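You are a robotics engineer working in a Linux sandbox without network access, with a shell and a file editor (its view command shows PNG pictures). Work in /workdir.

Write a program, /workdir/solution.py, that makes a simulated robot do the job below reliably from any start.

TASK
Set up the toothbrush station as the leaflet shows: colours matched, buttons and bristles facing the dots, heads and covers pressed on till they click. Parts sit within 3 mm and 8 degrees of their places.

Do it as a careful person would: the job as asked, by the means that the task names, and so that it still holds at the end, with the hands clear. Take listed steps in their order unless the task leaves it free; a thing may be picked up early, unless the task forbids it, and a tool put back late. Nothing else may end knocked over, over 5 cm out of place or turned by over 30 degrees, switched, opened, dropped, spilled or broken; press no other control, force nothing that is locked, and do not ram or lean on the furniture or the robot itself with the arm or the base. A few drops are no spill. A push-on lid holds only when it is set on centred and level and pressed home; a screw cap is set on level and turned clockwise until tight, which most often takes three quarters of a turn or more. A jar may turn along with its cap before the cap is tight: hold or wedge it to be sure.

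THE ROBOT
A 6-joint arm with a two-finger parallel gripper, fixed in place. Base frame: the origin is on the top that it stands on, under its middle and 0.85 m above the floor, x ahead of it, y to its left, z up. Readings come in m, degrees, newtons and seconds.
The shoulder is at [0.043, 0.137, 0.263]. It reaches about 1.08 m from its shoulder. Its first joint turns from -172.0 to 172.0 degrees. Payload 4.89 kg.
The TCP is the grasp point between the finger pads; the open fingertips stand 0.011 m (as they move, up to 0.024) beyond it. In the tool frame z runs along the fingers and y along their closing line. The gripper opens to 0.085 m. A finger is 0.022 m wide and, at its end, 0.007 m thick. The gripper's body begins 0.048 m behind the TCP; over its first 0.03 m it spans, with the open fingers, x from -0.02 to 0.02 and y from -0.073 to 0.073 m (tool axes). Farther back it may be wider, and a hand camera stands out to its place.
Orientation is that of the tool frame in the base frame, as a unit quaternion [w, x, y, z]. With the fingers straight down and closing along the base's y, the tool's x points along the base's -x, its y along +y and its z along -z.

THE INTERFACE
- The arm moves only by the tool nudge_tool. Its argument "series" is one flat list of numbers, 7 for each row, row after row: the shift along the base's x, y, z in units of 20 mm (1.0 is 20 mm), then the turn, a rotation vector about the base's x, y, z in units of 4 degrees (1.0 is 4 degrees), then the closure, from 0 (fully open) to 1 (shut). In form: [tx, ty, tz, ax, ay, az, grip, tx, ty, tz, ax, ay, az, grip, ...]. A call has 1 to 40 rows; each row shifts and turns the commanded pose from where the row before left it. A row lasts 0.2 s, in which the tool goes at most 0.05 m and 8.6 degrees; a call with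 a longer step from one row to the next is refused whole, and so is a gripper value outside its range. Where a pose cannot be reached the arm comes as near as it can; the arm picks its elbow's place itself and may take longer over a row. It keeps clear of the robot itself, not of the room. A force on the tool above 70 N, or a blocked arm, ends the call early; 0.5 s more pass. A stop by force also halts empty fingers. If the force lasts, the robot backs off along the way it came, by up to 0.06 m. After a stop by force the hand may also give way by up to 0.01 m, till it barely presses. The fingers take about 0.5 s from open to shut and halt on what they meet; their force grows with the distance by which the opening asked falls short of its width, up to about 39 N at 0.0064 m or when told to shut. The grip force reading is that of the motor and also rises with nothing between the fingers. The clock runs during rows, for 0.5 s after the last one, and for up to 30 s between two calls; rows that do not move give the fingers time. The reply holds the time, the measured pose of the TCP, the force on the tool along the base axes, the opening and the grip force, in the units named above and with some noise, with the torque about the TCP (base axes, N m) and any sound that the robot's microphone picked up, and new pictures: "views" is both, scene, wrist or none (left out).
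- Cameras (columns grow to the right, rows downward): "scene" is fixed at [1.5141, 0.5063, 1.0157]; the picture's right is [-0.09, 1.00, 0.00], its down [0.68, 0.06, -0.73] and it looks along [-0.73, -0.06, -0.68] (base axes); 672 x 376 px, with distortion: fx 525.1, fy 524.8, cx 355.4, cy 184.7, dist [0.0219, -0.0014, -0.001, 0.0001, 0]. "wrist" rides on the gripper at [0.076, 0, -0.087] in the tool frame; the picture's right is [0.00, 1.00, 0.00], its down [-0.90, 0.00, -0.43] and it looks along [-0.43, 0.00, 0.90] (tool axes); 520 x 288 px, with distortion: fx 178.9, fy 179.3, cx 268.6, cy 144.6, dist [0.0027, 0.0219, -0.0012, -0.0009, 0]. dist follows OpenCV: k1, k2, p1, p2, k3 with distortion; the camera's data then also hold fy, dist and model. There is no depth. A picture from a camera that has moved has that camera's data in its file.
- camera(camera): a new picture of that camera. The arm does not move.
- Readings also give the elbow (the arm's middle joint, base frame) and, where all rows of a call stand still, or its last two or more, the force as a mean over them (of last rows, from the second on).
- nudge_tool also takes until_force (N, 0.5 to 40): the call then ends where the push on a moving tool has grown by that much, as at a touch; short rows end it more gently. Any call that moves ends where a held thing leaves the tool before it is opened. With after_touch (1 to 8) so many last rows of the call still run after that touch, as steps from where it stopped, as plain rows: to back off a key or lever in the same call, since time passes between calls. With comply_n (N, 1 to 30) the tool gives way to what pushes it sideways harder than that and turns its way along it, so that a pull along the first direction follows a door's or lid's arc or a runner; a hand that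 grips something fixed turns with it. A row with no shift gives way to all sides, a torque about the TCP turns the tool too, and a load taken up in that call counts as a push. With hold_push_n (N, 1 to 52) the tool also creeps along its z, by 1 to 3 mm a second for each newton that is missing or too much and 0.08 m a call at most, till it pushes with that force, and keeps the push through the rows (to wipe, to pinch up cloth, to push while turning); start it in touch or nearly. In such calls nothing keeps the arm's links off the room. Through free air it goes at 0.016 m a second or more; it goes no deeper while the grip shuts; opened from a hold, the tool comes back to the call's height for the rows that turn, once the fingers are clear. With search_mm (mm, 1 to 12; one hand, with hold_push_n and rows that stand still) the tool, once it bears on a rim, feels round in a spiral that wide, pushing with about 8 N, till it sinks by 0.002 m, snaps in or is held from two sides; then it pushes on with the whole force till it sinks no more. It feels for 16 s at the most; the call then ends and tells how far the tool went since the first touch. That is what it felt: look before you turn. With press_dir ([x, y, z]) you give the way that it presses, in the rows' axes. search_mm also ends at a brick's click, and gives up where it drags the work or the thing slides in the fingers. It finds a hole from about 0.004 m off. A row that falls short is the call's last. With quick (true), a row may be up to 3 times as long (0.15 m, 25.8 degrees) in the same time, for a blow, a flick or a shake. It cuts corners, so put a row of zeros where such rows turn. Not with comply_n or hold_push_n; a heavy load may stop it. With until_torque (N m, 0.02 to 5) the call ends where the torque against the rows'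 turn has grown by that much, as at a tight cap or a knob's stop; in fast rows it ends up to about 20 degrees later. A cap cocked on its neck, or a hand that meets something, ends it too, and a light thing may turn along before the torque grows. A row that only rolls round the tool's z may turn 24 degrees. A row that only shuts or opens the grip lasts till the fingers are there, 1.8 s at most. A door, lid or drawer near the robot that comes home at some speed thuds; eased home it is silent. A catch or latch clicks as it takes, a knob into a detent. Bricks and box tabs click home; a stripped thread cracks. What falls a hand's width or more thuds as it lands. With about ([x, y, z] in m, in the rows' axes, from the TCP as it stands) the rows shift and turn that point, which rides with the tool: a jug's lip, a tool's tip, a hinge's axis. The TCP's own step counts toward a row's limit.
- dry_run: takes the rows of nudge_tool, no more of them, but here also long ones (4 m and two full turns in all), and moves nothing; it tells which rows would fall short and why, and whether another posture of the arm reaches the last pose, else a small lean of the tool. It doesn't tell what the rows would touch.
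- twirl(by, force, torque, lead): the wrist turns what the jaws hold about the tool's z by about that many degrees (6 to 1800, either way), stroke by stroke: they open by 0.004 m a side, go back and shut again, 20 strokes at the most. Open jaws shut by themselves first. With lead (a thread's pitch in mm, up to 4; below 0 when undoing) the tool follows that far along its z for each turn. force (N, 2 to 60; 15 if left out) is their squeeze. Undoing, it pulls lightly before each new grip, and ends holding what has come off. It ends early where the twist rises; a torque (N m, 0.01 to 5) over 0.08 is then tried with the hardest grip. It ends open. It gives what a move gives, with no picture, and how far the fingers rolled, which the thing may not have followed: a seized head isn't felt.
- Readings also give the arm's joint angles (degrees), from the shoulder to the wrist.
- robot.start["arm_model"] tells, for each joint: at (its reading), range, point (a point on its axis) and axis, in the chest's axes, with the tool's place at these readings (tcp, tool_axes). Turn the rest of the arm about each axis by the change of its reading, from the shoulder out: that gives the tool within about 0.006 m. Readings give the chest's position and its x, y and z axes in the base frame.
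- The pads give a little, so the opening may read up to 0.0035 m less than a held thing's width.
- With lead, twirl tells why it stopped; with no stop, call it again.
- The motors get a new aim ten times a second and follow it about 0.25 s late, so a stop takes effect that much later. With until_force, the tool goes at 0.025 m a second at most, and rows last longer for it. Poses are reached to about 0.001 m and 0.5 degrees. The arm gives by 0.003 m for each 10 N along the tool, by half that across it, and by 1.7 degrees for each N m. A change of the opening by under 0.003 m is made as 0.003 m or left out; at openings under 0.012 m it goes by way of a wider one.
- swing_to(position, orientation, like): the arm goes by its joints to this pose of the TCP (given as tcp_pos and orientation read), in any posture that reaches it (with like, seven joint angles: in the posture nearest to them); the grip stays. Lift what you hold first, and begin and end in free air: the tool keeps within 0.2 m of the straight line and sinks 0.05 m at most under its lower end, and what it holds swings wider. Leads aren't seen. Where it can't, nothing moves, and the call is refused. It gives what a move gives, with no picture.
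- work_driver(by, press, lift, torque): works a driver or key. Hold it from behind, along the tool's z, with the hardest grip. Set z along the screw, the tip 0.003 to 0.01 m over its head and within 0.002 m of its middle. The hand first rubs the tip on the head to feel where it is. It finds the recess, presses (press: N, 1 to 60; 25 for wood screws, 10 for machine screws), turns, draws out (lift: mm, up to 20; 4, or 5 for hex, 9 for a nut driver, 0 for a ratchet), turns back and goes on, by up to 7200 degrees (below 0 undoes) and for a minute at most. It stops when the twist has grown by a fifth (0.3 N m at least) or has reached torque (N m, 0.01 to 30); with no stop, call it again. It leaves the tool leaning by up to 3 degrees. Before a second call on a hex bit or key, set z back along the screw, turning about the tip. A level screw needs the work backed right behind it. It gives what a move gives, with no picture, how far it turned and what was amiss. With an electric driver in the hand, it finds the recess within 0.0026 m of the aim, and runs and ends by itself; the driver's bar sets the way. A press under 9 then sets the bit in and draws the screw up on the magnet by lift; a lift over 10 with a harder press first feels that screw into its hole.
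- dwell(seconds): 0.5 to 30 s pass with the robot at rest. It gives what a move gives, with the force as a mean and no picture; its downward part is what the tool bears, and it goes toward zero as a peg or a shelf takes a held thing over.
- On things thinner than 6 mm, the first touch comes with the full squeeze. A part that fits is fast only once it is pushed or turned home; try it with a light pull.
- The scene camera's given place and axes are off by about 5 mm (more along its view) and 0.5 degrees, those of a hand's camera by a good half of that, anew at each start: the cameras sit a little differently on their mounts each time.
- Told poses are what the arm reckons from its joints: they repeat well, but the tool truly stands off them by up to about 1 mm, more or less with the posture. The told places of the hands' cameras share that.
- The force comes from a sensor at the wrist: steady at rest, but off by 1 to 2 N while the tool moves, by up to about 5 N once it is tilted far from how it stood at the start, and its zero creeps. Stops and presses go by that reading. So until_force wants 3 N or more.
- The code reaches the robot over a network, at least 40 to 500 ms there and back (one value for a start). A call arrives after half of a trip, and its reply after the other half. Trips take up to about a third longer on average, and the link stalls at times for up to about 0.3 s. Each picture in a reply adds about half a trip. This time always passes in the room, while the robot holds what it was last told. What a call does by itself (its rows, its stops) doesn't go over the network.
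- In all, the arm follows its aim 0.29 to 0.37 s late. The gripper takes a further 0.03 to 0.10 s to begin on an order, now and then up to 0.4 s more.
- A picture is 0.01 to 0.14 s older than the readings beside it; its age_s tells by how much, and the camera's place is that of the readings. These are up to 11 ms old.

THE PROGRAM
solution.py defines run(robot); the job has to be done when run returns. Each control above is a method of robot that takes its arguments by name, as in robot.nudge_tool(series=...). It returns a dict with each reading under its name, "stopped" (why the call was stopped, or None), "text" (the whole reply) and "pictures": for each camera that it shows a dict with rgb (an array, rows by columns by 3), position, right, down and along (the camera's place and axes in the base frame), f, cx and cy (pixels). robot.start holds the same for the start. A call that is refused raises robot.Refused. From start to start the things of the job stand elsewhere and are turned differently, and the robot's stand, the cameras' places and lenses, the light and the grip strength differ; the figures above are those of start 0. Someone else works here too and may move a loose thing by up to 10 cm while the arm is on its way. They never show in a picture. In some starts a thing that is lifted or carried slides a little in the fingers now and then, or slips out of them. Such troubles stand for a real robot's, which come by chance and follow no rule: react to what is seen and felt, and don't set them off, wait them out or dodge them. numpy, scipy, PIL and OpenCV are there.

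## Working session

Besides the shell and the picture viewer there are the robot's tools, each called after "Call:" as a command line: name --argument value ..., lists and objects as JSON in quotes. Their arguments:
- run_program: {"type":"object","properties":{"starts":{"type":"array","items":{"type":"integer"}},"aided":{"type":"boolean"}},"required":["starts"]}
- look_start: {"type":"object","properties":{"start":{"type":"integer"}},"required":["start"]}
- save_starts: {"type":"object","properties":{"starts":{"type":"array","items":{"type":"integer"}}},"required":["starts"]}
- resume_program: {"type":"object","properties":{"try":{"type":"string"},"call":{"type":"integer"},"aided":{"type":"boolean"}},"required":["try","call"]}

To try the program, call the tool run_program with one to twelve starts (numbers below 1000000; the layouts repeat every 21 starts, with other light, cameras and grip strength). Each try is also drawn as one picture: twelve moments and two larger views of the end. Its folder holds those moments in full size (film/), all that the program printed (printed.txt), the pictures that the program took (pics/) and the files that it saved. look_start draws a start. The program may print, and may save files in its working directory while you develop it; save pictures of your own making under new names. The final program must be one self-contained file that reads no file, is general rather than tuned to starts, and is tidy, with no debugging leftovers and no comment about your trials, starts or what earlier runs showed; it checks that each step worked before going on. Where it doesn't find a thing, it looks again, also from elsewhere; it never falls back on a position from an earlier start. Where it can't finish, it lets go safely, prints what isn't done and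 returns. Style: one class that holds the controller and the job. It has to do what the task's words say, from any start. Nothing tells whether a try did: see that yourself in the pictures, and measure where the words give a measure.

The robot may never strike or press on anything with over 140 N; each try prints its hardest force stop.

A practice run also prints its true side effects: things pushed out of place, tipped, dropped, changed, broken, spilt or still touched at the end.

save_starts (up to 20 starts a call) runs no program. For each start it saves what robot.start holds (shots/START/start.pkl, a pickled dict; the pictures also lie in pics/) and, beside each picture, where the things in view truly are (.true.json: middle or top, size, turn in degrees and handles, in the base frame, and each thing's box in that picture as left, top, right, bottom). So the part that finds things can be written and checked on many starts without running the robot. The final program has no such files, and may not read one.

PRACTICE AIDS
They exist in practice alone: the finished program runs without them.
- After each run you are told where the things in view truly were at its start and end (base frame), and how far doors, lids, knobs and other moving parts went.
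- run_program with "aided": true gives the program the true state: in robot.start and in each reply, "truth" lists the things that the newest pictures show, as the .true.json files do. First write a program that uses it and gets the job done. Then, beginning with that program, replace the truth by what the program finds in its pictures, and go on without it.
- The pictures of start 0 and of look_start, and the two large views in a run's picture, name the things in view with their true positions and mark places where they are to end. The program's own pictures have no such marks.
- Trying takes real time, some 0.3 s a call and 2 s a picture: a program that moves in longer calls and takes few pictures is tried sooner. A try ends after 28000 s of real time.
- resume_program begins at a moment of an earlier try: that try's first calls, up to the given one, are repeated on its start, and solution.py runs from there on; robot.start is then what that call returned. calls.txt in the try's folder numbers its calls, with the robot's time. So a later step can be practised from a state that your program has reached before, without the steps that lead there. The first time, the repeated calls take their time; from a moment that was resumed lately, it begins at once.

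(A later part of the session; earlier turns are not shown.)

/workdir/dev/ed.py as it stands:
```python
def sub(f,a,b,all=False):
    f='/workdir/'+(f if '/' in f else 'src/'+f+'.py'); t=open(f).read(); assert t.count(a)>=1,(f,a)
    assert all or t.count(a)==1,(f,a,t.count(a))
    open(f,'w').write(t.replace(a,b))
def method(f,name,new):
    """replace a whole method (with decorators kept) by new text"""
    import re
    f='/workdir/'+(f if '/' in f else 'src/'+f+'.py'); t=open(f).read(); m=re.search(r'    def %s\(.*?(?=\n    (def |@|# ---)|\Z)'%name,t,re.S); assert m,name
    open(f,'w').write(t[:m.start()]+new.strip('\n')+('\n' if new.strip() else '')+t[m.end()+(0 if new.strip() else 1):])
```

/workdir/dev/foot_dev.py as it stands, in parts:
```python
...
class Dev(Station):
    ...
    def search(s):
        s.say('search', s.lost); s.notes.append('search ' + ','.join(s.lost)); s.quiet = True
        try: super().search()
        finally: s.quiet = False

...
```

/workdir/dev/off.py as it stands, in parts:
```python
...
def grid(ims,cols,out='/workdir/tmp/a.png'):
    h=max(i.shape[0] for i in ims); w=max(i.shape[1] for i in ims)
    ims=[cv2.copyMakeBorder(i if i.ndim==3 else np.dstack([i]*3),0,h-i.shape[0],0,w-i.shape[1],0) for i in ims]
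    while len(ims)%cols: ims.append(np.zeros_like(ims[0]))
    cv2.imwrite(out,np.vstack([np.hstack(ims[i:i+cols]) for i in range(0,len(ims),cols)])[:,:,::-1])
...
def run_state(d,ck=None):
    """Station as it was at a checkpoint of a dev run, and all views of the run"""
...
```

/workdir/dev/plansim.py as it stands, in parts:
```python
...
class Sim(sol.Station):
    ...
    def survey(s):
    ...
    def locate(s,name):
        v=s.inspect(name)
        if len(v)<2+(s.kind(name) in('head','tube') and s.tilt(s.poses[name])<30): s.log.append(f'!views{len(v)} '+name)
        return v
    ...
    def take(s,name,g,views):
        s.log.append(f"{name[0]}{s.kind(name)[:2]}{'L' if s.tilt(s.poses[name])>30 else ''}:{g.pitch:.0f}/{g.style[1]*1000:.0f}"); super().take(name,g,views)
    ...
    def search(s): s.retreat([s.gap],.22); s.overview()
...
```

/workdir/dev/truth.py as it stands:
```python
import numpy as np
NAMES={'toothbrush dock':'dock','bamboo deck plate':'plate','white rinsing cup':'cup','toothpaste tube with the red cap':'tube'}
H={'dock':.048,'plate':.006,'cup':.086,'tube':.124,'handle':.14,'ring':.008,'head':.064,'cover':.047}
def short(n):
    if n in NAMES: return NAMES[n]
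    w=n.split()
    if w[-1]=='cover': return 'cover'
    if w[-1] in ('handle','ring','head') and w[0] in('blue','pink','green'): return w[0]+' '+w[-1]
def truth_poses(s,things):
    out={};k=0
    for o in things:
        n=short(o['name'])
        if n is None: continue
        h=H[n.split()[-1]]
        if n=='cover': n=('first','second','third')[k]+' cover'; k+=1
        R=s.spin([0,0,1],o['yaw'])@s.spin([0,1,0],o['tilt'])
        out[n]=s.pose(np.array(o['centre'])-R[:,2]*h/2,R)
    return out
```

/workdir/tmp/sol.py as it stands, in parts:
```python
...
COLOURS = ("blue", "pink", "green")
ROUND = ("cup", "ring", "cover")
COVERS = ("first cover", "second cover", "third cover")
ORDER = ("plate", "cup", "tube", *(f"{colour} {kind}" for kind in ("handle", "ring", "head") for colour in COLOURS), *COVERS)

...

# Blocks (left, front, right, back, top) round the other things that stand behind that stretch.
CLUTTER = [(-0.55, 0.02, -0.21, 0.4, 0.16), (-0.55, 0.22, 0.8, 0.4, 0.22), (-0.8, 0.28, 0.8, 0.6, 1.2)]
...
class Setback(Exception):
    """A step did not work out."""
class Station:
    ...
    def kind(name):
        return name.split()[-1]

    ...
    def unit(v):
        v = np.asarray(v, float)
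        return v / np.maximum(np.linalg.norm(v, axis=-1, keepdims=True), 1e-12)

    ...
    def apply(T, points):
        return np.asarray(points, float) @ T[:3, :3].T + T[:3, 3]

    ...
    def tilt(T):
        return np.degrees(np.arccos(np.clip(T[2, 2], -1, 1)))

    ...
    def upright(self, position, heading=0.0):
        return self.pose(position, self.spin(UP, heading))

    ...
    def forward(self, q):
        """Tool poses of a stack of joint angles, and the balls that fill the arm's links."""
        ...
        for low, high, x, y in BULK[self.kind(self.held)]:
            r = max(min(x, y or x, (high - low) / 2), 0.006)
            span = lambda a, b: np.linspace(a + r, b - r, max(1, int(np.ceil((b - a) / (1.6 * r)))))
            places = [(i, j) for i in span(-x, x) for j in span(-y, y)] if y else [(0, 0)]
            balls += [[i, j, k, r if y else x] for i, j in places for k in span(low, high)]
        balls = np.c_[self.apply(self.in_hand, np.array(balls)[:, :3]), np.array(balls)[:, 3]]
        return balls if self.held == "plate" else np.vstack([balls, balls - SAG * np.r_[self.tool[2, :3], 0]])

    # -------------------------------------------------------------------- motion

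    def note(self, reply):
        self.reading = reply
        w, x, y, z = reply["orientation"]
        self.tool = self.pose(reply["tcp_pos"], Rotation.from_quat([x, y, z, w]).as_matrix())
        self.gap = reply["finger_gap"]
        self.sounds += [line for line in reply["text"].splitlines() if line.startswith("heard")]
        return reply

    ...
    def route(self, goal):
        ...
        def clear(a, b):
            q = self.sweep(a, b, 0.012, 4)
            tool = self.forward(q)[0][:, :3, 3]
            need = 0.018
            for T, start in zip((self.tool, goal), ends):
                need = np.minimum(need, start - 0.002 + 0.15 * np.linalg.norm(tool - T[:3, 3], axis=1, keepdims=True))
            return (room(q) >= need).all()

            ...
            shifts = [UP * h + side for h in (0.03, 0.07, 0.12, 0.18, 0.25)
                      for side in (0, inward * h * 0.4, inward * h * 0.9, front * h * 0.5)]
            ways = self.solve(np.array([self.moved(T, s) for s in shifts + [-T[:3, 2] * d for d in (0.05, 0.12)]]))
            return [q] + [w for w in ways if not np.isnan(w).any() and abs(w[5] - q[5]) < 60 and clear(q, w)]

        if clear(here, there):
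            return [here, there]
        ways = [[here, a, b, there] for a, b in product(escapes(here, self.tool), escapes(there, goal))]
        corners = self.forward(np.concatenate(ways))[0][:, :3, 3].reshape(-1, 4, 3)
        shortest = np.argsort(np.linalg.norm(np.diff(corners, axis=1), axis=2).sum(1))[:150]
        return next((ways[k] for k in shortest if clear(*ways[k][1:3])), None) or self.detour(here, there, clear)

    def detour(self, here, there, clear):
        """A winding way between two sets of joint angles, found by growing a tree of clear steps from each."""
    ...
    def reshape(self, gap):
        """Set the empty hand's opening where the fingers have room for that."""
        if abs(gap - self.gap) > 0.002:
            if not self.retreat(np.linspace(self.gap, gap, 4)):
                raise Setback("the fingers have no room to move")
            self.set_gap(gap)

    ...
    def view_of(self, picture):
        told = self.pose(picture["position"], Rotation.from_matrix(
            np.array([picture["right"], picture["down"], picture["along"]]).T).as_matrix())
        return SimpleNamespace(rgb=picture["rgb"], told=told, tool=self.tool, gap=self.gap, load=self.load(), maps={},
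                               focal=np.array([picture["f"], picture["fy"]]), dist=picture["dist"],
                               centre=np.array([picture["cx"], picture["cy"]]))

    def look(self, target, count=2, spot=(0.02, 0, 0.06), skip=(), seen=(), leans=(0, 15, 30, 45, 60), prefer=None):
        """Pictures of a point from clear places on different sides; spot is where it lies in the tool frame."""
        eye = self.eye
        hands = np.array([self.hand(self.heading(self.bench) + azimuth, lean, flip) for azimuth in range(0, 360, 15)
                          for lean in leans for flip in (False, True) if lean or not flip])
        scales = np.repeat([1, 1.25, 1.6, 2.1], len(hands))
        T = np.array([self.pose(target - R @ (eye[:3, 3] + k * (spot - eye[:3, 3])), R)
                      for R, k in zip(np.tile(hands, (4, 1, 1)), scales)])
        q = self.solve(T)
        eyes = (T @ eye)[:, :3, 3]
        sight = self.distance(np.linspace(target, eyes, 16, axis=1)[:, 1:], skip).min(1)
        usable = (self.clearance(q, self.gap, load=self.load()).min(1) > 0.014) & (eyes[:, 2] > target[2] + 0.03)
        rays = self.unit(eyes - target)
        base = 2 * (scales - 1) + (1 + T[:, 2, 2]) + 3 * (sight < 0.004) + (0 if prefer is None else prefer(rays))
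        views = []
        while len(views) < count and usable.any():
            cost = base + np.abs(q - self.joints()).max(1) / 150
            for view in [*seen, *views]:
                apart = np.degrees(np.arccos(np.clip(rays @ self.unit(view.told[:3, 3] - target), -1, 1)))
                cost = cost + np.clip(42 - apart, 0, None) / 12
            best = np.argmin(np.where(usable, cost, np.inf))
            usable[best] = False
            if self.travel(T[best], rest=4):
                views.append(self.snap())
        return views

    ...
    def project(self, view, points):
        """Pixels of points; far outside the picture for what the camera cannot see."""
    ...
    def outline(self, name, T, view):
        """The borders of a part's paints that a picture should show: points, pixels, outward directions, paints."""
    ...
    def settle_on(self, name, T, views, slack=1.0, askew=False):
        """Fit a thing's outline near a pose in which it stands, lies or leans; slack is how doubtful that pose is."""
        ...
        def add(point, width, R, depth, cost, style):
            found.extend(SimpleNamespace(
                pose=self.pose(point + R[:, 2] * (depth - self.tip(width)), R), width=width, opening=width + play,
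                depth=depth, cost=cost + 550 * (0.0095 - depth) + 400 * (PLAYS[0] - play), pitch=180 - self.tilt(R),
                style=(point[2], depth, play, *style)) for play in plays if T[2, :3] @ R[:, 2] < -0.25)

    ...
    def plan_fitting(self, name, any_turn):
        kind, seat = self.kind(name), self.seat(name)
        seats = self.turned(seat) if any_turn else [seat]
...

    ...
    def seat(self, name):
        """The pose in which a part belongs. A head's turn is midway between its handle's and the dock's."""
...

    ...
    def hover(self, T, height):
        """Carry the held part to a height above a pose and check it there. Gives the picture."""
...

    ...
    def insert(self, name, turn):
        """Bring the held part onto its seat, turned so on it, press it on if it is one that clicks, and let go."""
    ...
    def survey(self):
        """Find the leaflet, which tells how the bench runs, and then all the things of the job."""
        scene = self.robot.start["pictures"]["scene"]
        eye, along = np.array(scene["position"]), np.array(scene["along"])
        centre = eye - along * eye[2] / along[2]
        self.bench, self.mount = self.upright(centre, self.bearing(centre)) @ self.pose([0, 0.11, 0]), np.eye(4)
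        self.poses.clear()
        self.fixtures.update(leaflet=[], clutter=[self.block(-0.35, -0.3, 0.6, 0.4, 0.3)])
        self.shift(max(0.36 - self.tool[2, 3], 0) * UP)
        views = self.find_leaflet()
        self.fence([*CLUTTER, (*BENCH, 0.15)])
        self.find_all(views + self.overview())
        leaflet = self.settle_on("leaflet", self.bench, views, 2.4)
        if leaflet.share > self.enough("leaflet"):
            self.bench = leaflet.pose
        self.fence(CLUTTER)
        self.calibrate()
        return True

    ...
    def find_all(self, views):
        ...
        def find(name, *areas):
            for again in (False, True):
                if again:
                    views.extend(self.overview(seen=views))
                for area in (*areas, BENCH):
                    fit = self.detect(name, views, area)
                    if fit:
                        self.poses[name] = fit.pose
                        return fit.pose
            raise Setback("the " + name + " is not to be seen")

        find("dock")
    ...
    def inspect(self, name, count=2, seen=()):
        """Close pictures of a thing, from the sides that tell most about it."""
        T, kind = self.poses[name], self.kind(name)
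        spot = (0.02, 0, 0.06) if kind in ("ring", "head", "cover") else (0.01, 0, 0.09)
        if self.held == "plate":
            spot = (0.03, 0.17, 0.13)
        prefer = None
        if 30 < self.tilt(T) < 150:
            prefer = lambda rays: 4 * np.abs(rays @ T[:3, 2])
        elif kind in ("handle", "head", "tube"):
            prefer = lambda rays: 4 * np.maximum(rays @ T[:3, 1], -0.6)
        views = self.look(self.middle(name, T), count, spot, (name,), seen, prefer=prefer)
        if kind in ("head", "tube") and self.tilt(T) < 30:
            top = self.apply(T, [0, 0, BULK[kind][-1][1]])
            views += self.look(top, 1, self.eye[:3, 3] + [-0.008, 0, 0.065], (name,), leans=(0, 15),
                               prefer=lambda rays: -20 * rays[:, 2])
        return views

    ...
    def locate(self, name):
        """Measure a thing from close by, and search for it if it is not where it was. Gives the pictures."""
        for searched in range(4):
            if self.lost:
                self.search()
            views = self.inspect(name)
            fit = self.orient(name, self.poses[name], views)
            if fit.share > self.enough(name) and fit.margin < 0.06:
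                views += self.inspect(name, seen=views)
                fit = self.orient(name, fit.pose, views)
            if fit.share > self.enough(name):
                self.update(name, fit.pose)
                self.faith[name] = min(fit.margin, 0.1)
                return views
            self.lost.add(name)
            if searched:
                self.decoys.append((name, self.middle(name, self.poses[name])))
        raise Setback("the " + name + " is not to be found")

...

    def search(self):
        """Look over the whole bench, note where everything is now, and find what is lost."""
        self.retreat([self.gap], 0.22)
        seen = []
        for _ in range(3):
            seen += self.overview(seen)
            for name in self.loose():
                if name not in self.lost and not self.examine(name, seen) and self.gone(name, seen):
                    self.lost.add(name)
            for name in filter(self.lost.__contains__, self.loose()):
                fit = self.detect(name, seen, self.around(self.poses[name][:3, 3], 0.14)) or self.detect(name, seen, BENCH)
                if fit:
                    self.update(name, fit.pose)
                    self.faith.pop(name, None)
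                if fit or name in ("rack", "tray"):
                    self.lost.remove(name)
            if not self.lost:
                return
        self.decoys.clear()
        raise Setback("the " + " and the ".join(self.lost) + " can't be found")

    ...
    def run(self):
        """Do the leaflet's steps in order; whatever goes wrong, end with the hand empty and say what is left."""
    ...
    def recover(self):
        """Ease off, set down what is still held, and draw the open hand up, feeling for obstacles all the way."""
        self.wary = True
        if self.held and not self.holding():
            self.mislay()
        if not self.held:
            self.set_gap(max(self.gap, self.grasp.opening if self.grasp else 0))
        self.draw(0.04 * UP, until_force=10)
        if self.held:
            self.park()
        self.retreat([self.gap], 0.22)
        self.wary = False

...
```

View /workdir/tmp/a.png

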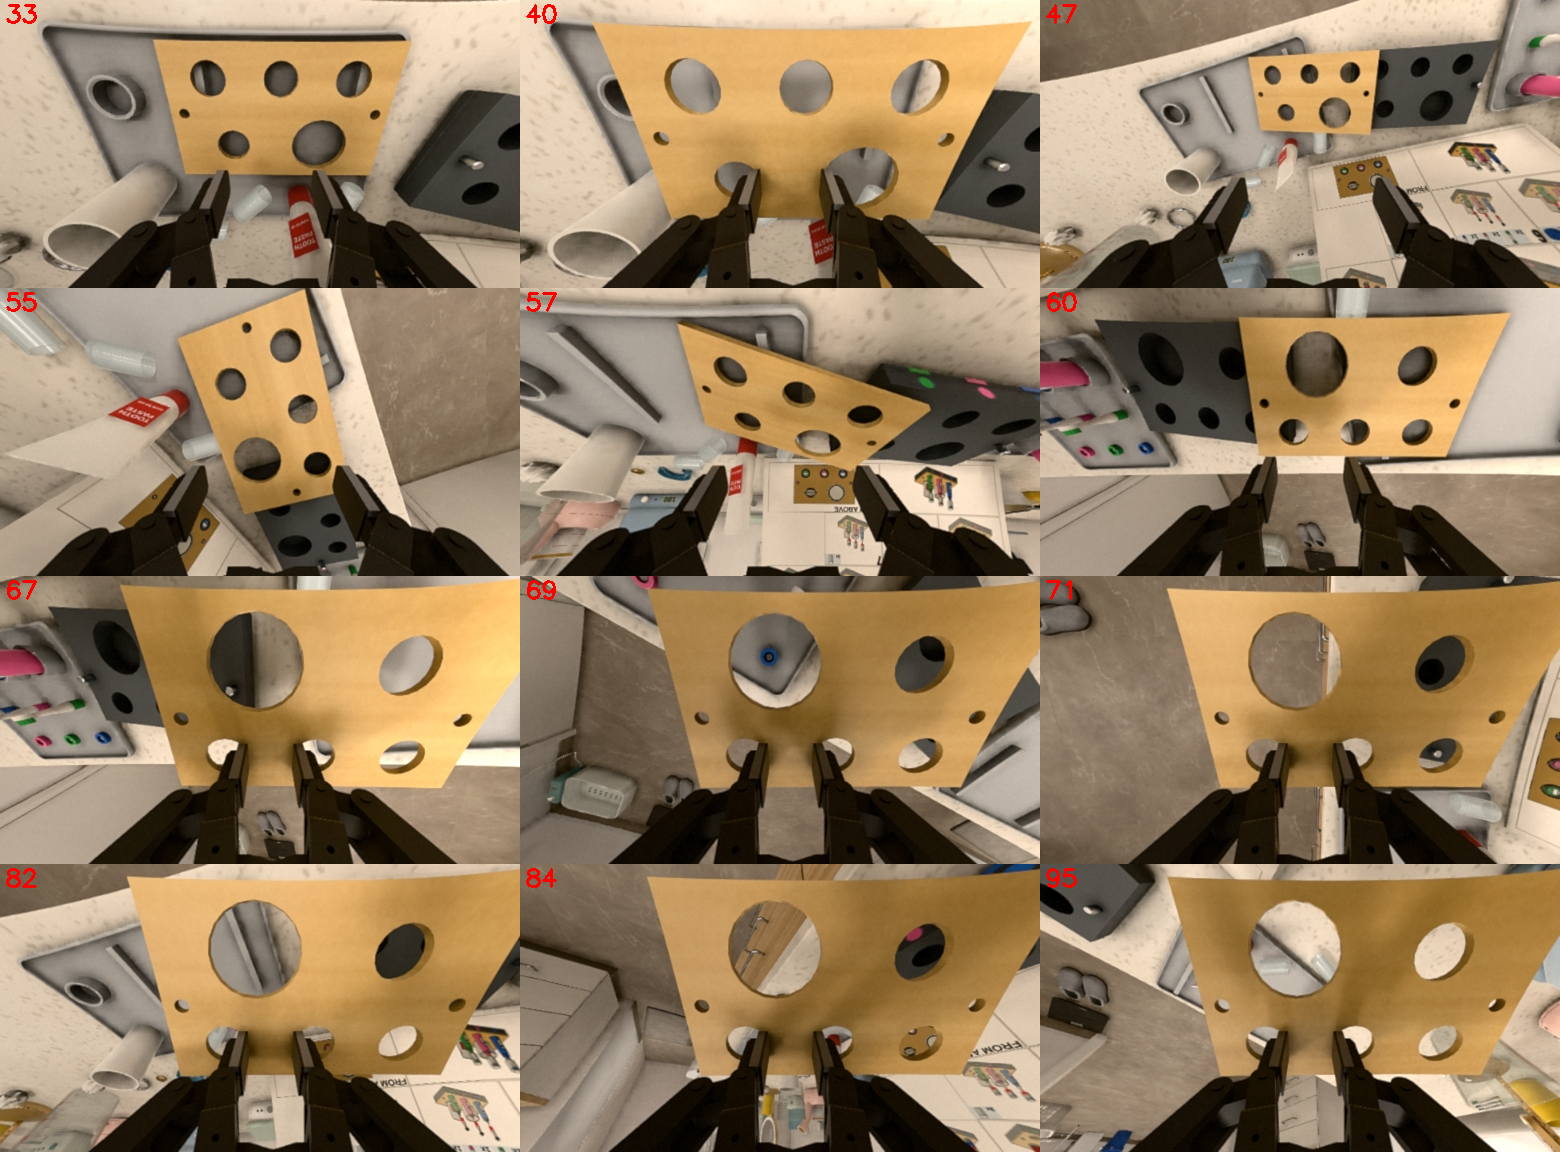

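```bash
cd /workdir; cat > tmp/t76.py <<'EOF'
import sys; sys.path.insert(0,'/workdir/dev')
from off import *
for d in sorted(glob.glob('runs/02[45]_*')):
    s,V=run_state(d); B=np.linalg.inv(s.bench); vs=[v for v in V if v.held=='plate']
    out=[]
    for v in vs[1:3]:
        v.maps={}; P=truth_poses(s,v.truth); m=(B@v.tool@v.in_hand)[:3,3]
        s.held='plate'; f=s.settle_on('dock',P['dock'],[v]) if 'dock' in P else None
        out.append(f"{(m*1000).round()} lean{180-s.tilt(v.tool):.0f} "+(f'{f.share:.2f} n{f.count}' if f else '-'))
    print(d.split('start')[-1],(vs[0].in_hand[:3,3]*1000).round(),'dock',((B@s.poses['dock'])[:2,3]*1000).round(),' | '.join(out),flush=True)
EOF
OMP_NUM_THREADS=1 python tmp/t76.py; cat dev/ps.sh; sed -n 1,80p dev/plansim.py 2>/dev/null || ls dev
```

```text
43 [-27.  -8.  23.] dock [   0. -146.] [-113. -307.  112.] lean15 0.99 n194 | [-178. -173.  141.] lean15 0.97 n173
45 [28.  8. 23.] dock [  -2. -122.] [ 155. -162.  129.] lean0 1.00 n78 | [  15. -285.  127.] lean15 0.98 n44
47 [-27.  -8.  22.] dock [  22. -154.] [ -45. -339.  112.] lean16 0.92 n226 | [-143. -227.  142.] lean14 0.99 n200
51 [-28.  -8.  23.] dock [   2. -141.] [ -66. -326.  112.] lean15 0.94 n216 | [-163. -214.  142.] lean15 0.99 n189
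53 [-28.  -8.  24.] dock [  -1. -116.] [ -69. -301.  112.] lean15 1.00 n210 | [-167. -190.  142.] lean15 0.96 n158
54 [28.  8. 23.] dock [   6. -142.] [ 171. -155.  125.] lean15 0.98 n52 | [ 104. -274.  127.] lean15 1.00 n52
56 [27.  8. 22.] dock [  50. -151.] [ 208. -190.  130.] lean0 1.00 n42 | [  68. -315.  127.] lean14 0.93 n61
57 [27.  8. 22.] dock [  -1. -174.] [ 157. -213.  130.] lean0 1.00 n54 | [  17. -337.  127.] lean15 1.00 n27
60 [28.  8. 22.] dock [   4. -137.] [ 167. -150.  126.] lean15 0.98 n60 | [  62. -291.  127.] lean15 1.00 n33
62 [-27.  -8.  23.] dock [ -43. -124.] [-110. -308.  112.] lean15 1.00 n169 | [-208. -197.  140.] lean15 1.00 n134
67 [-27.  -8.  23.] dock [   6. -152.] [ -60. -336.  112.] lean15 0.95 n219 | [-158. -225.  141.] lean15 0.95 n175
70 [27.  8. 23.] dock [  -3. -144.] [ 155. -183.  130.] lean0 0.97 n38 | [  16. -307.  127.] lean15 0.00 n8
100 [-28.  -8.  23.] dock [ -43. -142.] [-111. -327.  112.] lean15 1.00 n172 | [-209. -215.  142.] lean15 1.00 n144
101 [-28.  -8.  23.] dock [  -7. -144.] [ -73. -329.  112.] lean15 1.00 n223 | [-172. -217.  142.] lean14 0.99 n179
103 [27.  8. 23.] dock [ -11. -148.] [ 146. -204.  127.] lean15 0.96 n67 | [  -8. -312.  131.] lean0 0.87 n30
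81 [27.  8. 22.] dock [   7. -140.] [ 172. -152.  126.] lean15 1.00 n50 | [  67. -293.  128.] lean15 0.00 n14
84 [-26.  -8.  23.] dock [ -98. -115.] [-167. -300.  112.] lean15 1.00 n218 | [-264. -188.  141.] lean15 0.95 n173
86 [28.  8. 23.] dock [  14. -166.] [ 172. -205.  130.] lean0 1.00 n48 | [  32. -330.  127.] lean15 0.90 n20
89 [-27.  -8.  23.] dock [  20. -152.] [ -93. -312.  112.] lean15 0.95 n222 | [-158. -179.  141.] lean15 0.98 n177
90 [27.  8. 23.] dock [  -8. -149.] [ 149. -188.  130.] lean0 1.00 n25 | [   9. -312.  127.] lean15 0.97 n58
92 [27.  8. 23.] dock [  27. -144.] [ 192. -157.  126.] lean15 0.98 n58 | [ 124. -277.  128.] lean15 1.00 n59
94 [-28.  -8.  23.] dock [ -18. -139.] [-131. -300.  112.] lean15 0.98 n226 | [-196. -166.  142.] lean15 0.95 n225
96 [27.  8. 23.] dock [   8. -140.] [ 173. -153.  125.] lean15 0.98 n43 | [ 106. -273.  127.] lean15 1.00 n43
97 [-27.  -8.  23.] dock [  -5. -123.] [ -72. -308.  111.] lean15 0.96 n215 | [-170. -196.  141.] lean15 0.93 n165
#!/bin/bash
cd /workdir; (OMP_NUM_THREADS=1 python dev/plansim.py "range(0,21,2)" $1 $2 > tmp/ps0.txt 2>&1 & OMP_NUM_THREADS=1 python dev/plansim.py "range(1,21,2)" $1 $2 > tmp/ps1.txt 2>&1; wait); cat tmp/ps0.txt tmp/ps1.txt | sed 's/ [a-zL]*:[0-9]*\/[-0-9]*//g' | cut -c1-200
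"""kinematic dry run of the whole job with true poses: python dev/plansim.py <layouts> <drop probability> <seed>"""
import sys,json; sys.path.insert(0,'/workdir/dev')
from off import *
from types import SimpleNamespace as NS
UP=sol.UP
class Rob:
    class Refused(Exception): pass
    def __init__(s,st): s.start=st
class Sim(sol.Station):
    def __init__(s,n,pdrop,seed):
        st=pickle.load(open(f'/workdir/shots/{n}/start.pkl','rb')); super().__init__(Rob(st)); s.n=n; s.pdrop=pdrop; s.rng=np.random.default_rng(seed*100+n); s.log=[]; s.rows=0; s.q=super().joints()
        tr=[]
        for f in glob.glob(f'/workdir/shots/{n}/pics/*.true.json'):
            j=json.load(open(f)); j=j if isinstance(j,list) else j.get('things',j)
            for o in j:
                if not any(o['name']==p['name'] and np.allclose(o['centre'],p['centre']) for p in tr): tr.append(o)
        s.P=truth_poses(s,tr)
    def survey(s):
        P=s.P; hd=round(s.heading(P['plate'])/45)*45; B=s.upright([.06,0,0],hd)@s.pose([.62,.099,0]); I=np.linalg.inv(B)
        c=sum(P[k+' ring'][:3,3] for k in sol.COLOURS)/3
        s.bench=B@s.pose([0,(s.apply(I,P['plate'][:3,3])[1]+.168+s.apply(I,c)[1]+.195)/2,0])
        block = lambda left, front, right, back, top: (s.bench @ s.pose([(left + right) / 2, (front + back) / 2, top / 2]), np.array([right - left, back - front, top]) / 2, False)
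        s.fixtures["leaflet"] = [(s.bench @ sol.LEAFLET @ s.pose([0, 0.152, -0.006]), np.array([0.213, 0.156, 0.008]), False)]
        s.fixtures["clutter"] = [block(-0.55, 0.02, -0.21, 0.4, 0.16), block(-0.55, 0.22, 0.8, 0.4, 0.22), block(-0.8, 0.28, 0.8, 0.6, 1.2)]
        P['tray']=P['plate']@s.pose([.042,.035,0]); P['tray'][2,3]=0; P['rack']=s.upright(c*[1,1,0],s.heading(P['blue ring']))@s.pose([0,.06,0]); P['dock'][2,3]=0
        s.poses=dict(P); s.calibrated=True; s.shift(max(0.36 - s.tool[2, 3], 0) * UP); s.log.append(f'ov{len(s.overview())}'); return True
    def follow(s,path,**o):
        s.rows+=len(path); s.aim=s.tool=path[-1]; q=s.solve(s.tool[None])[0]
        if np.isnan(q).any(): s.log.append('!NaNq')
        else: s.q=q
    def joints(s): return s.q
    def set_gap(s,g): s.gap=g
    def grip(s,name): s.gap=s.grasp.width
    def snap(s): return NS(told=s.tool@s.eye)
    def gone(s,*a): return False
    def examine(s,*a): return True
    def recheck(s,name):
        c=s.carrier(name)
        if len(s.inspect(c))<2: s.log.append('!fewviews '+c)
    def locate(s,name):
        v=s.inspect(name)
        if len(v)<2+(s.kind(name) in('head','tube') and s.tilt(s.poses[name])<30): s.log.append(f'!views{len(v)} '+name)
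        return v
    def holding(s): return True
    def detour(s,*a):
        t=time.time(); r=super().detour(*a); s.log.append(f'detour{len(r) if r else None}/{time.time()-t:.0f}s'); return r
    def check_load(s):
        if s.rng.random()<s.pdrop and s.held!='plate':
            name,s.held=s.held,None; src=s.grasp.source; k=s.kind(name)
            for _ in range(300):
                p=src[:3,3]+s.rng.normal(0,.035,3); p[2]=s.floor(p)
                if s.apply(np.linalg.inv(s.bench),p)[1]<-.24: continue
                T=s.upright(p) if k=='ring' else s.lying(name,p,s.spin(UP,s.rng.uniform(0,360))@s.spin([0,1,0],90)@s.spin(UP,s.rng.uniform(0,360)))
                h,r=sol.BULK[k][-1][1],sol.BULK[k][0][2]
                pts=s.apply(T,[[0,0,z] for z in np.linspace(r*.6,h-r*.6,8)]) if k!='ring' else T[None,:3,3]+.01*UP
                if s.distance(pts,(name,)).min()>r*.9-.002: s.poses[name]=T; break
            s.log.append('DROP'); raise sol.Setback('drop')
    def take(s,name,g,views):
        s.log.append(f"{name[0]}{s.kind(name)[:2]}{'L' if s.tilt(s.poses[name])>30 else ''}:{g.pitch:.0f}/{g.style[1]*1000:.0f}"); super().take(name,g,views)
    def feel_in(s,T,lead,caught): s.follow([s.tool_for(T)]); return True
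    def lower(s,T,h): s.follow([s.tool_for(T)])
    def press(s,n,T): s.clicked.add(n); return True
    def search(s): s.retreat([s.gap],.22); s.overview()
    def refine(s,n,T,*a): return NS(share=1,pose=s.seat(n)@s.upright([0,0,0],8*(s.round==0)))
    def shift(s,by,*a,**o): super().shift(by,*a); return 'until_force' in o
    def trace(s,what,*a):
        if what=='SETBACK' and str(a[1])!='drop': s.log.append('!'+str(a[1]))
if __name__=='__main__':
    import io,contextlib
    for n in eval(sys.argv[1]):
        t=time.time(); s=Sim(n,float(sys.argv[2]),int(sys.argv[3]))
        with contextlib.redirect_stdout(io.StringIO()): s.run()
        print(n,'OK' if len(s.done)==15 else 'FAIL',f'{time.time()-t:.0f}s',' '.join(s.log),flush=True)
```

```bash
cd /workdir; cat > tmp/t77.py <<'EOF'
import sys; sys.path.insert(0,'/workdir/dev')
from off import *
ims=[]
for d in [glob.glob(f'runs/02[145]_start{n}')[0] for n in (43,47,84,89,92,103)]:
    s,V=run_state(d); v=V[1]; im=cv2.resize(v.rgb,None,fx=1,fy=1).copy()
    for y,c in ((-.22,(0,255,0)),(-.26,(255,0,0)),(-.30,(0,0,255))):
        for p in s.project(v,s.apply(s.bench,[[x,y,0] for x in np.linspace(-.45,.5,30)])): cv2.circle(im,tuple(int(round(k)) for k in p),1,c,-1)
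    ims.append(cv2.resize(im[:110],None,fx=2,fy=2))
grid(ims,1)
EOF
OMP_NUM_THREADS=1 python tmp/t77.py
```

```text
(no output)
```

View /workdir/tmp/a.png

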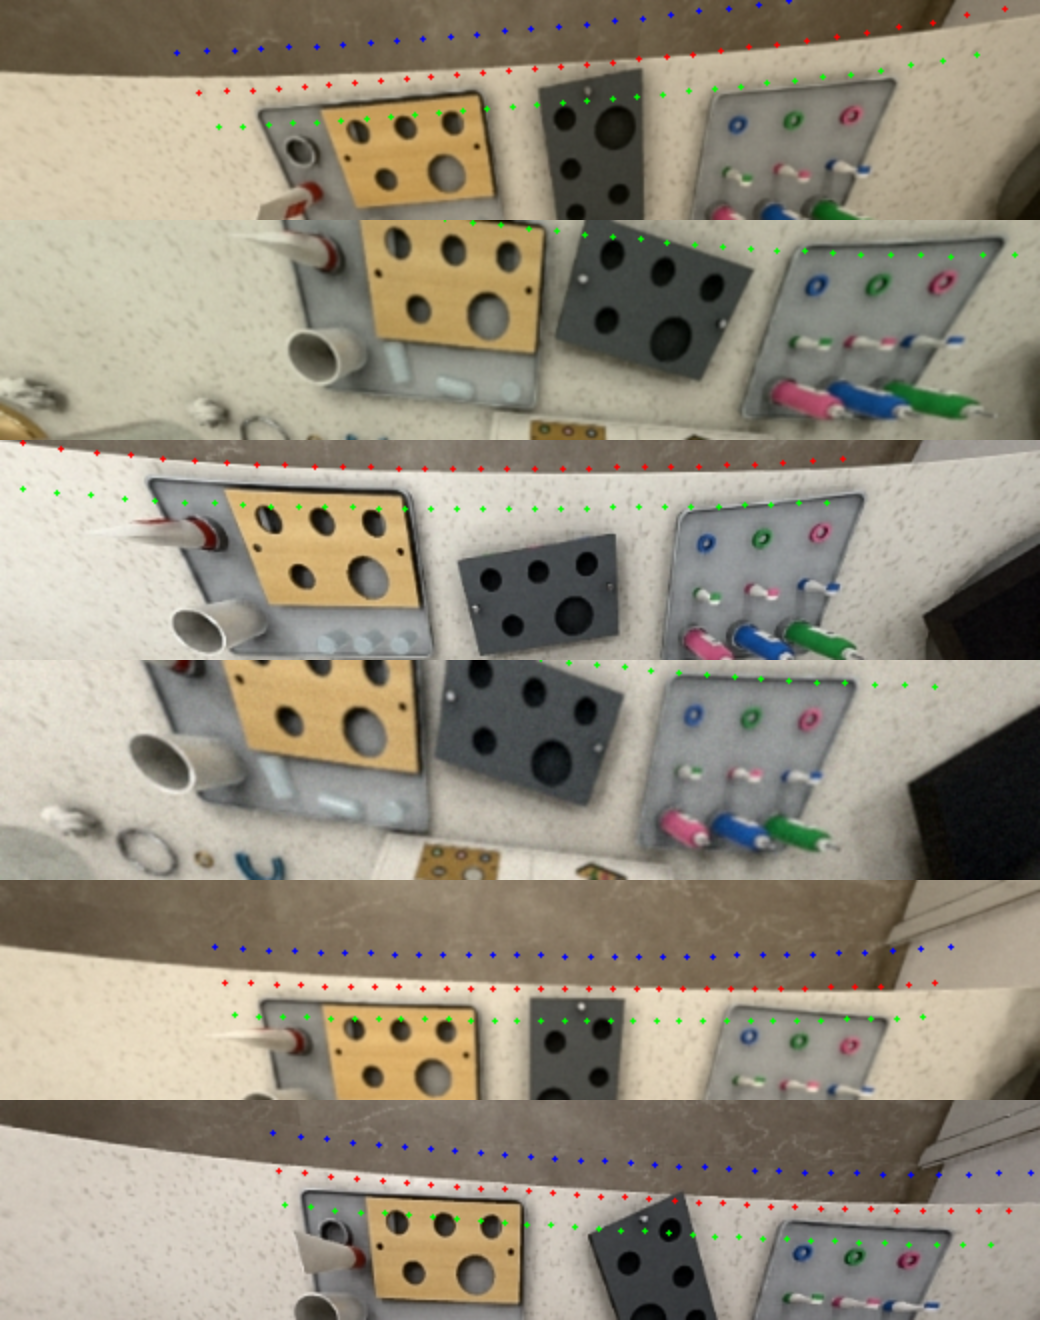

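```bash
cd /workdir; cp -r src tmp/src_v3; python - <<'EOF'
import sys; sys.path.insert(0,'/workdir/dev')
from ed import *
sub('00_head','''# Blocks (left, front, right, back, top) round''','''# How far to the front a load is still well over the worktop.
BRINK = -0.19

# Blocks (left, front, right, back, top) round''')
sub('00_head','''ROUND = ("cup", "ring", "cover")
''','''ROUND = ("cup", "ring", "cover")
SMALL = ("ring", "head", "cover")
''')
sub('20_look','''        views = []
        while''','''        if self.held:
            base += 100 * np.maximum(BRINK - (np.linalg.inv(self.bench) @ T @ self.in_hand)[:, 1, 3], 0)
        views = []
        while''')
sub('50_see','''        spot = (0.02, 0, 0.06) if kind in ("ring", "head", "cover") else (0.01, 0, 0.09)
        if self.held == "plate":
            spot = (0.03, 0.17, 0.13)
''','''        spot = (0.02, 0, 0.06) if kind in SMALL else (0.01, 0, 0.09)
        if self.held == "plate":
            spot = (0.03, -0.17 * np.sign(self.in_hand[1, 3]), 0.13)  # past the plate's nearer end
''')
sub('50_see','''            if self.lost:
                self.search()
            views = self.inspect(name)''','''            if self.lost:
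                self.search(name)
            views = self.inspect(name)''')
sub('50_see','''    def search(self):
        """Look over the whole bench, note where everything is now, and find what is lost."""''','''    def search(self, *wanted):
        """Look over the whole bench, note where everything is now, and find what is lost.

        A small part that is not wanted yet may stay lost for now: it may lie under one that comes before it."""''')
sub('50_see','''        self.decoys.clear()
        raise Setback("the " + " and the ".join(self.lost) + " can't be found")''','''        if any(name in wanted or self.kind(name) not in SMALL for name in self.lost):
            self.decoys.clear()
            raise Setback("the " + " and the ".join(self.lost) + " can't be found")''')
sub('60_job','''                    self.search()
                troubled''','''                    self.search(*part)
                troubled''')
sub('50_see','''            raise Setback("the " + name + " is not to be seen")
''','''            if self.round < 2 or self.kind(name) not in SMALL:
                raise Setback("the " + name + " is not to be seen")
            self.poses[name] = self.upright(self.poses["plate"][:3, 3])  # all that is left is that the plate hides it
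            self.lost.add(name)
''')
sub('50_see','''        self.poses.clear()
''','''        self.poses, self.lost = {}, set()
''')
sub('dev/foot_dev.py','''    def search(s):''','''    def search(s, *w):''')
sub('dev/foot_dev.py','''try: super().search()''','''try: super().search(*w)''')
sub('dev/plansim.py','''    def search(s):''','''    def search(s,*w):''')
EOF
awk 'length>126{print FILENAME": "FNR}' src/*.py
cat > tmp/t78.py <<'EOF'
import sys; sys.path.insert(0,'/workdir/dev')
from plansim import *
class P(Sim):
    def follow(s,path,**o):
        if s.held:
            y=min((np.linalg.inv(s.bench)@T@s.in_hand)[1,3] for T in path); s.miny[s.kind(s.held)]=min(s.miny.get(s.kind(s.held),0),y)
        super().follow(path,**o)
    def snap(s):
        p=s.robot.start['pictures']['wrist']; v=s.view_of(p); v.told=s.tool@s.eye; return v
if __name__=='__main__':
  for n in eval(sys.argv[1]):
    out=[]
    for k in range(4):
        s=P(n,0,0); s.miny={}; s.survey(); s.locate('plate')
        opts=s.plan_fitting('plate',False); want=[('cup',90),('cup',-90),('blue handle',90),('blue handle',-90)][k]
        best=opts[0][0].style[-2:]; opts=[o for o in opts if o[0].style[-2:]==want]
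        if not opts: out.append('-'); continue
        g,end=opts[0]
        try:
            s.take('plate',g,[]); vs=s.inspect('dock'); c=[len(s.outline('dock',s.poses['dock'],v)[0]) for v in vs]
            r=[s.unit(v.told[:3,3]-s.poses['dock'][:3,3]) for v in vs]; s.hover(s.seat('plate'),.033)
            out.append(f"{'*'*(want==best)}{c} {np.degrees(np.arccos(r[0]@r[-1])):.0f}° y{s.miny['plate']*1000:.0f}")
        except sol.Setback as e: out.append(str(e))
    print(n,' | '.join(out),flush=True)
EOF
export OMP_NUM_THREADS=1; python dev/off.py; (python tmp/t78.py "range(0,21,2)" > tmp/o0.txt 2>&1 &); python tmp/t78.py "range(1,21,2)" > tmp/o1.txt 2>&1; sleep 15; cat tmp/o0.txt tmp/o1.txt
```

```text
0 [104, 116] 71° y-199 | *[156, 174] 69° y-214 | [209, 211] 38° y-180 | [151, 148] 42° y-193
2 *[118, 98] 69° y-202 | [174, 175] 71° y-227 | [200, 249] 31° y-176 | [177, 141] 31° y-207
4 [104, 110] 77° y-226 | *[156, 182] 76° y-204 | [209, 215] 34° y-187 | [170, 147] 31° y-161
6 *[74, 108] 79° y-229 | [152, 201] 77° y-201 | [208, 209] 33° y-183 | [202, 183] 72° y-167
8 *[83, 133] 71° y-215 | [163, 240] 77° y-200 | [227, 203] 33° y-173 | [197, 180] 71° y-209
10 [95, 103] 74° y-220 | *[227, 214] 77° y-192 | [259, 236] 70° y-239 | [157, 155] 77° y-181
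12 *[73, 110] 74° y-214 | - | [216, 202] 34° y-176 | [213, 170] 72° y-176
14 *[84, 116] 69° y-184 | - | [217, 198] 33° y-190 | -
16 [80, 115] 80° y-246 | *[197, 222] 76° y-203 | [244, 258] 70° y-249 | [157, 205] 70° y-218
18 *[106, 116] 71° y-214 | [157, 229] 79° y-207 | [191, 233] 34° y-167 | [177, 177] 77° y-174
20 - | *[138, 248] 79° y-202 | - | [182, 193] 75° y-171
1 [130, 123] 74° y-191 | *[172, 225] 77° y-201 | [222, 213] 33° y-236 | [150, 193] 72° y-174
3 *[90, 103] 37° y-227 | - | [203, 252] 75° y-204 | [166, 156] 70° y-174
5 [93, 106] 77° y-233 | *[176, 210] 76° y-217 | [244, 227] 34° y-191 | [151, 143] 31° y-162
7 *[97, 101] 80° y-228 | [177, 172] 76° y-194 | [198, 241] 70° y-242 | [178, 176] 71° y-178
9 [97, 146] 74° y-229 | *[176, 209] 77° y-194 | [232, 232] 70° y-239 | [151, 170] 71° y-211
11 [105, 98] 37° y-236 | *[158, 173] 69° y-214 | [213, 216] 39° y-177 | [171, 148] 31° y-189
13 [99, 117] 75° y-225 | *[158, 178] 69° y-206 | [205, 213] 42° y-189 | [165, 147] 42° y-181
15 *[105, 95] 69° y-204 | [174, 180] 71° y-230 | [230, 207] 72° y-221 | [177, 139] 31° y-189
17 [104, 119] 74° y-214 | *[164, 181] 77° y-183 | [208, 212] 78° y-194 | [151, 156] 31° y-190
19 *[94, 122] 74° y-229 | [183, 226] 77° y-193 | [244, 239] 70° y-235 | [198, 153] 75° y-176
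```

```bash
cd /workdir; cat > tmp/t79.py <<'EOF'
import sys,io,contextlib; sys.path.insert(0,'/workdir/tmp')
from t78 import *
for n in eval(sys.argv[1]):
    s=P(n,float(sys.argv[2]),0); s.miny={}
    with contextlib.redirect_stdout(io.StringIO()): s.run()
    print(n,'OK' if len(s.done)==15 else 'FAIL',{k:round(v*1000) for k,v in s.miny.items()},[l for l in s.log if l[0]=='!' or 'detour' in l],flush=True)
EOF
export OMP_NUM_THREADS=1; (python tmp/t79.py "range(0,21,2)" 0 > tmp/o0.txt 2>&1 & python tmp/t79.py "range(1,21,2)" 0 > tmp/o1.txt 2>&1; wait); cat tmp/o0.txt tmp/o1.txt
```

```text
0 OK {'plate': -214, 'cup': -140, 'tube': -189, 'handle': -168, 'ring': -220, 'head': -166, 'cover': -164} ['!views2 tube', 'detour5/0s', 'detour5/0s']
2 OK {'plate': -202, 'cup': -192, 'tube': -273, 'cover': -160, 'handle': -171, 'ring': -234, 'head': -160} []
4 OK {'plate': -204, 'cup': -176, 'tube': -184, 'cover': -199, 'handle': -199, 'ring': -245, 'head': -199} ['!views2 tube', 'detour3/0s', 'detour3/0s']
6 OK {'plate': -229, 'cup': -159, 'tube': -220, 'cover': -295, 'handle': -174, 'ring': -209, 'head': -174} []
8 OK {'plate': -215, 'cup': -138, 'tube': -189, 'cover': -207, 'handle': -207, 'ring': -225, 'head': -207} ['detour5/0s', 'detour4/0s', 'detour3/0s', 'detour5/1s', 'detour3/0s', 'detour3/0s']
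10 OK {'plate': -192, 'cup': -208, 'tube': -214, 'cover': -164, 'handle': -199, 'ring': -213, 'head': -187} []
12 OK {'plate': -214, 'cup': -140, 'tube': -197, 'cover': -193, 'handle': -193, 'ring': -204, 'head': -193} ['detour4/0s', 'detour4/0s']
14 OK {'plate': -184, 'cup': -138, 'tube': -211, 'cover': -214, 'handle': -214, 'ring': -232, 'head': -214} ['detour4/0s', 'detour7/1s', 'detour6/0s', 'detour4/0s']
16 OK {'plate': -203, 'cup': -233, 'tube': -236, 'handle': -239, 'ring': -219, 'head': -208, 'cover': -204} ['!views2 tube']
18 OK {'plate': -214, 'cup': -162, 'tube': -241, 'cover': -131, 'handle': -131, 'ring': -214, 'head': -157} []
20 OK {'plate': -202, 'cup': -213, 'tube': -206, 'handle': -238, 'ring': -216, 'head': -203, 'cover': -203} ['detour3/0s', 'detour3/0s', 'detour3/0s', 'detour3/0s', 'detour4/0s', 'detour3/0s', 'detour4/0s', 'detour3/0s', 'detour4/0s', 'detour3/0s']
1 OK {'plate': -201, 'cup': -196, 'tube': -128, 'handle': -211, 'ring': -217, 'head': -211, 'cover': -210} ['detour4/0s', 'detour3/0s']
3 OK {'plate': -227, 'cup': -124, 'tube': -99, 'cover': -185, 'handle': -207, 'ring': -216, 'head': -201} ['detour5/0s', 'detour4/0s', 'detour4/0s']
5 OK {'plate': -217, 'cup': -160, 'tube': -186, 'cover': -207, 'handle': -242, 'ring': -236, 'head': -227} ['!views2 tube', 'detour3/0s', 'detour4/0s', 'detour4/0s', 'detour4/0s']
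7 OK {'plate': -228, 'cup': -192, 'tube': -218, 'cover': -116, 'handle': -133, 'ring': -211, 'head': -151} ['detour3/0s', 'detour3/0s', 'detour3/0s', 'detour3/0s']
9 OK {'plate': -194, 'cup': -148, 'tube': -176, 'handle': -193, 'ring': -221, 'head': -214, 'cover': -192} ['!views2 tube', 'detour3/0s']
11 OK {'plate': -214, 'cup': -137, 'tube': -173, 'cover': -205, 'handle': -171, 'ring': -233, 'head': -175} ['!views2 tube', 'detour4/0s']
13 OK {'plate': -206, 'cup': -137, 'tube': -218, 'cover': -190, 'handle': -157, 'ring': -216, 'head': -165} []
15 OK {'plate': -204, 'cup': -200, 'tube': -293, 'cover': -146, 'handle': -145, 'ring': -215, 'head': -177} []
17 OK {'plate': -183, 'cup': -172, 'tube': -173, 'cover': -180, 'handle': -180, 'ring': -228, 'head': -180} ['detour5/0s', 'detour3/0s']
19 OK {'plate': -229, 'cup': -134, 'tube': -169, 'handle': -212, 'ring': -222, 'head': -212, 'cover': -212} ['detour4/0s', 'detour3/0s']
```

```bash
cd /workdir; python - <<'EOF'
import sys; sys.path.insert(0,'/workdir/dev')
from ed import *
sub('10_arm','''        corners = self.forward(np.concatenate(ways))[0][:, :3, 3].reshape(-1, 4, 3)
        shortest = np.argsort(np.linalg.norm(np.diff(corners, axis=1), axis=2).sum(1))[:150]
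        return next((ways[k] for k in shortest if clear(*ways[k][1:3])), None) or self.detour(here, there, clear)
''','''        corners = self.forward(np.concatenate(ways))[0].reshape(-1, 4, 4, 4)
        costs = np.linalg.norm(np.diff(corners[..., :3, 3], axis=1), axis=2).sum(1) + 4 * self.overhang(corners).sum(1)
        best = next((ways[k] for k in np.argsort(costs)[:150] if clear(*ways[k][1:3])), None)
        return best or self.detour(here, there, clear)
''')
sub('10_arm','''    # -------------------------------------------------------------------- motion
''','''    def overhang(self, tools):
        """How far beyond the brink a stack of tool poses brings the held part, which could slip out there."""
        if self.held is None:
            return np.zeros(tools.shape[:-2])
        return np.maximum(BRINK - (np.linalg.inv(self.bench) @ tools @ self.in_hand)[..., 1, 3], 0)

    # -------------------------------------------------------------------- motion
''')
sub('20_look','''        if self.held:
            base += 100 * np.maximum(BRINK - (np.linalg.inv(self.bench) @ T @ self.in_hand)[:, 1, 3], 0)
''','''        base += 100 * self.overhang(T)
''')
EOF
awk 'length>126{print FILENAME": "FNR}' src/*.py; export OMP_NUM_THREADS=1; python dev/off.py; (python tmp/t79.py "range(0,21,2)" 0 > tmp/o0.txt 2>&1 & python tmp/t79.py "range(1,21,2)" 0 > tmp/o1.txt 2>&1; wait); cat tmp/o0.txt tmp/o1.txt | sed "s/'detour/'d/g"
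```

```text
0 OK {'plate': -214, 'cup': -140, 'tube': -189, 'handle': -168, 'ring': -220, 'head': -166, 'cover': -164} ['!views2 tube', 'd5/0s', 'd5/0s']
2 OK {'plate': -202, 'cup': -192, 'tube': -213, 'cover': -160, 'handle': -171, 'ring': -218, 'head': -160} []
4 OK {'plate': -204, 'cup': -176, 'tube': -184, 'cover': -199, 'handle': -199, 'ring': -245, 'head': -199} ['!views2 tube', 'd3/0s', 'd3/0s']
6 OK {'plate': -229, 'cup': -159, 'tube': -220, 'cover': -206, 'handle': -174, 'ring': -209, 'head': -174} []
8 OK {'plate': -215, 'cup': -138, 'tube': -189, 'cover': -207, 'handle': -207, 'ring': -225, 'head': -207} ['d5/0s', 'd4/0s', 'd3/0s', 'd5/1s', 'd3/0s', 'd3/0s']
10 OK {'plate': -192, 'cup': -208, 'tube': -209, 'cover': -164, 'handle': -164, 'ring': -213, 'head': -187} []
12 OK {'plate': -214, 'cup': -140, 'tube': -197, 'cover': -193, 'handle': -193, 'ring': -204, 'head': -193} ['d4/0s', 'd4/0s']
14 OK {'plate': -184, 'cup': -138, 'tube': -211, 'cover': -214, 'handle': -214, 'ring': -232, 'head': -214} ['d4/0s', 'd7/1s', 'd6/0s', 'd4/0s']
16 OK {'plate': -203, 'cup': -233, 'tube': -236, 'handle': -205, 'ring': -219, 'head': -208, 'cover': -204} ['!views2 tube']
18 OK {'plate': -214, 'cup': -162, 'tube': -181, 'cover': -131, 'handle': -131, 'ring': -214, 'head': -157} []
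20 OK {'plate': -202, 'cup': -213, 'tube': -206, 'handle': -203, 'ring': -216, 'head': -203, 'cover': -203} ['d3/0s', 'd3/0s', 'd3/0s', 'd3/0s', 'd4/0s', 'd3/0s', 'd4/0s', 'd3/0s', 'd4/0s', 'd3/0s']
1 OK {'plate': -201, 'cup': -196, 'tube': -128, 'handle': -211, 'ring': -217, 'head': -211, 'cover': -210} ['d4/0s', 'd3/0s']
3 OK {'plate': -227, 'cup': -124, 'tube': -99, 'cover': -185, 'handle': -207, 'ring': -216, 'head': -201} ['d5/0s', 'd4/0s', 'd4/0s']
5 OK {'plate': -217, 'cup': -160, 'tube': -186, 'cover': -207, 'handle': -208, 'ring': -236, 'head': -207} ['!views2 tube', 'd3/0s', 'd4/0s', 'd4/0s', 'd4/0s']
7 OK {'plate': -228, 'cup': -192, 'tube': -218, 'cover': -116, 'handle': -133, 'ring': -211, 'head': -151} ['d3/0s', 'd3/0s', 'd3/0s', 'd3/0s']
9 OK {'plate': -194, 'cup': -148, 'tube': -176, 'handle': -193, 'ring': -221, 'head': -199, 'cover': -192} ['!views2 tube', 'd3/0s']
11 OK {'plate': -214, 'cup': -137, 'tube': -173, 'cover': -190, 'handle': -171, 'ring': -220, 'head': -175} ['!views2 tube', 'd4/0s']
13 OK {'plate': -206, 'cup': -137, 'tube': -218, 'cover': -190, 'handle': -157, 'ring': -216, 'head': -165} []
15 OK {'plate': -204, 'cup': -200, 'tube': -285, 'cover': -146, 'handle': -145, 'ring': -216, 'head': -177} []
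17 OK {'plate': -183, 'cup': -172, 'tube': -173, 'cover': -180, 'handle': -180, 'ring': -226, 'head': -180} ['d5/0s', 'd3/0s']
19 OK {'plate': -229, 'cup': -134, 'tube': -169, 'handle': -212, 'ring': -222, 'head': -212, 'cover': -212} ['d4/0s', 'd3/0s']
```

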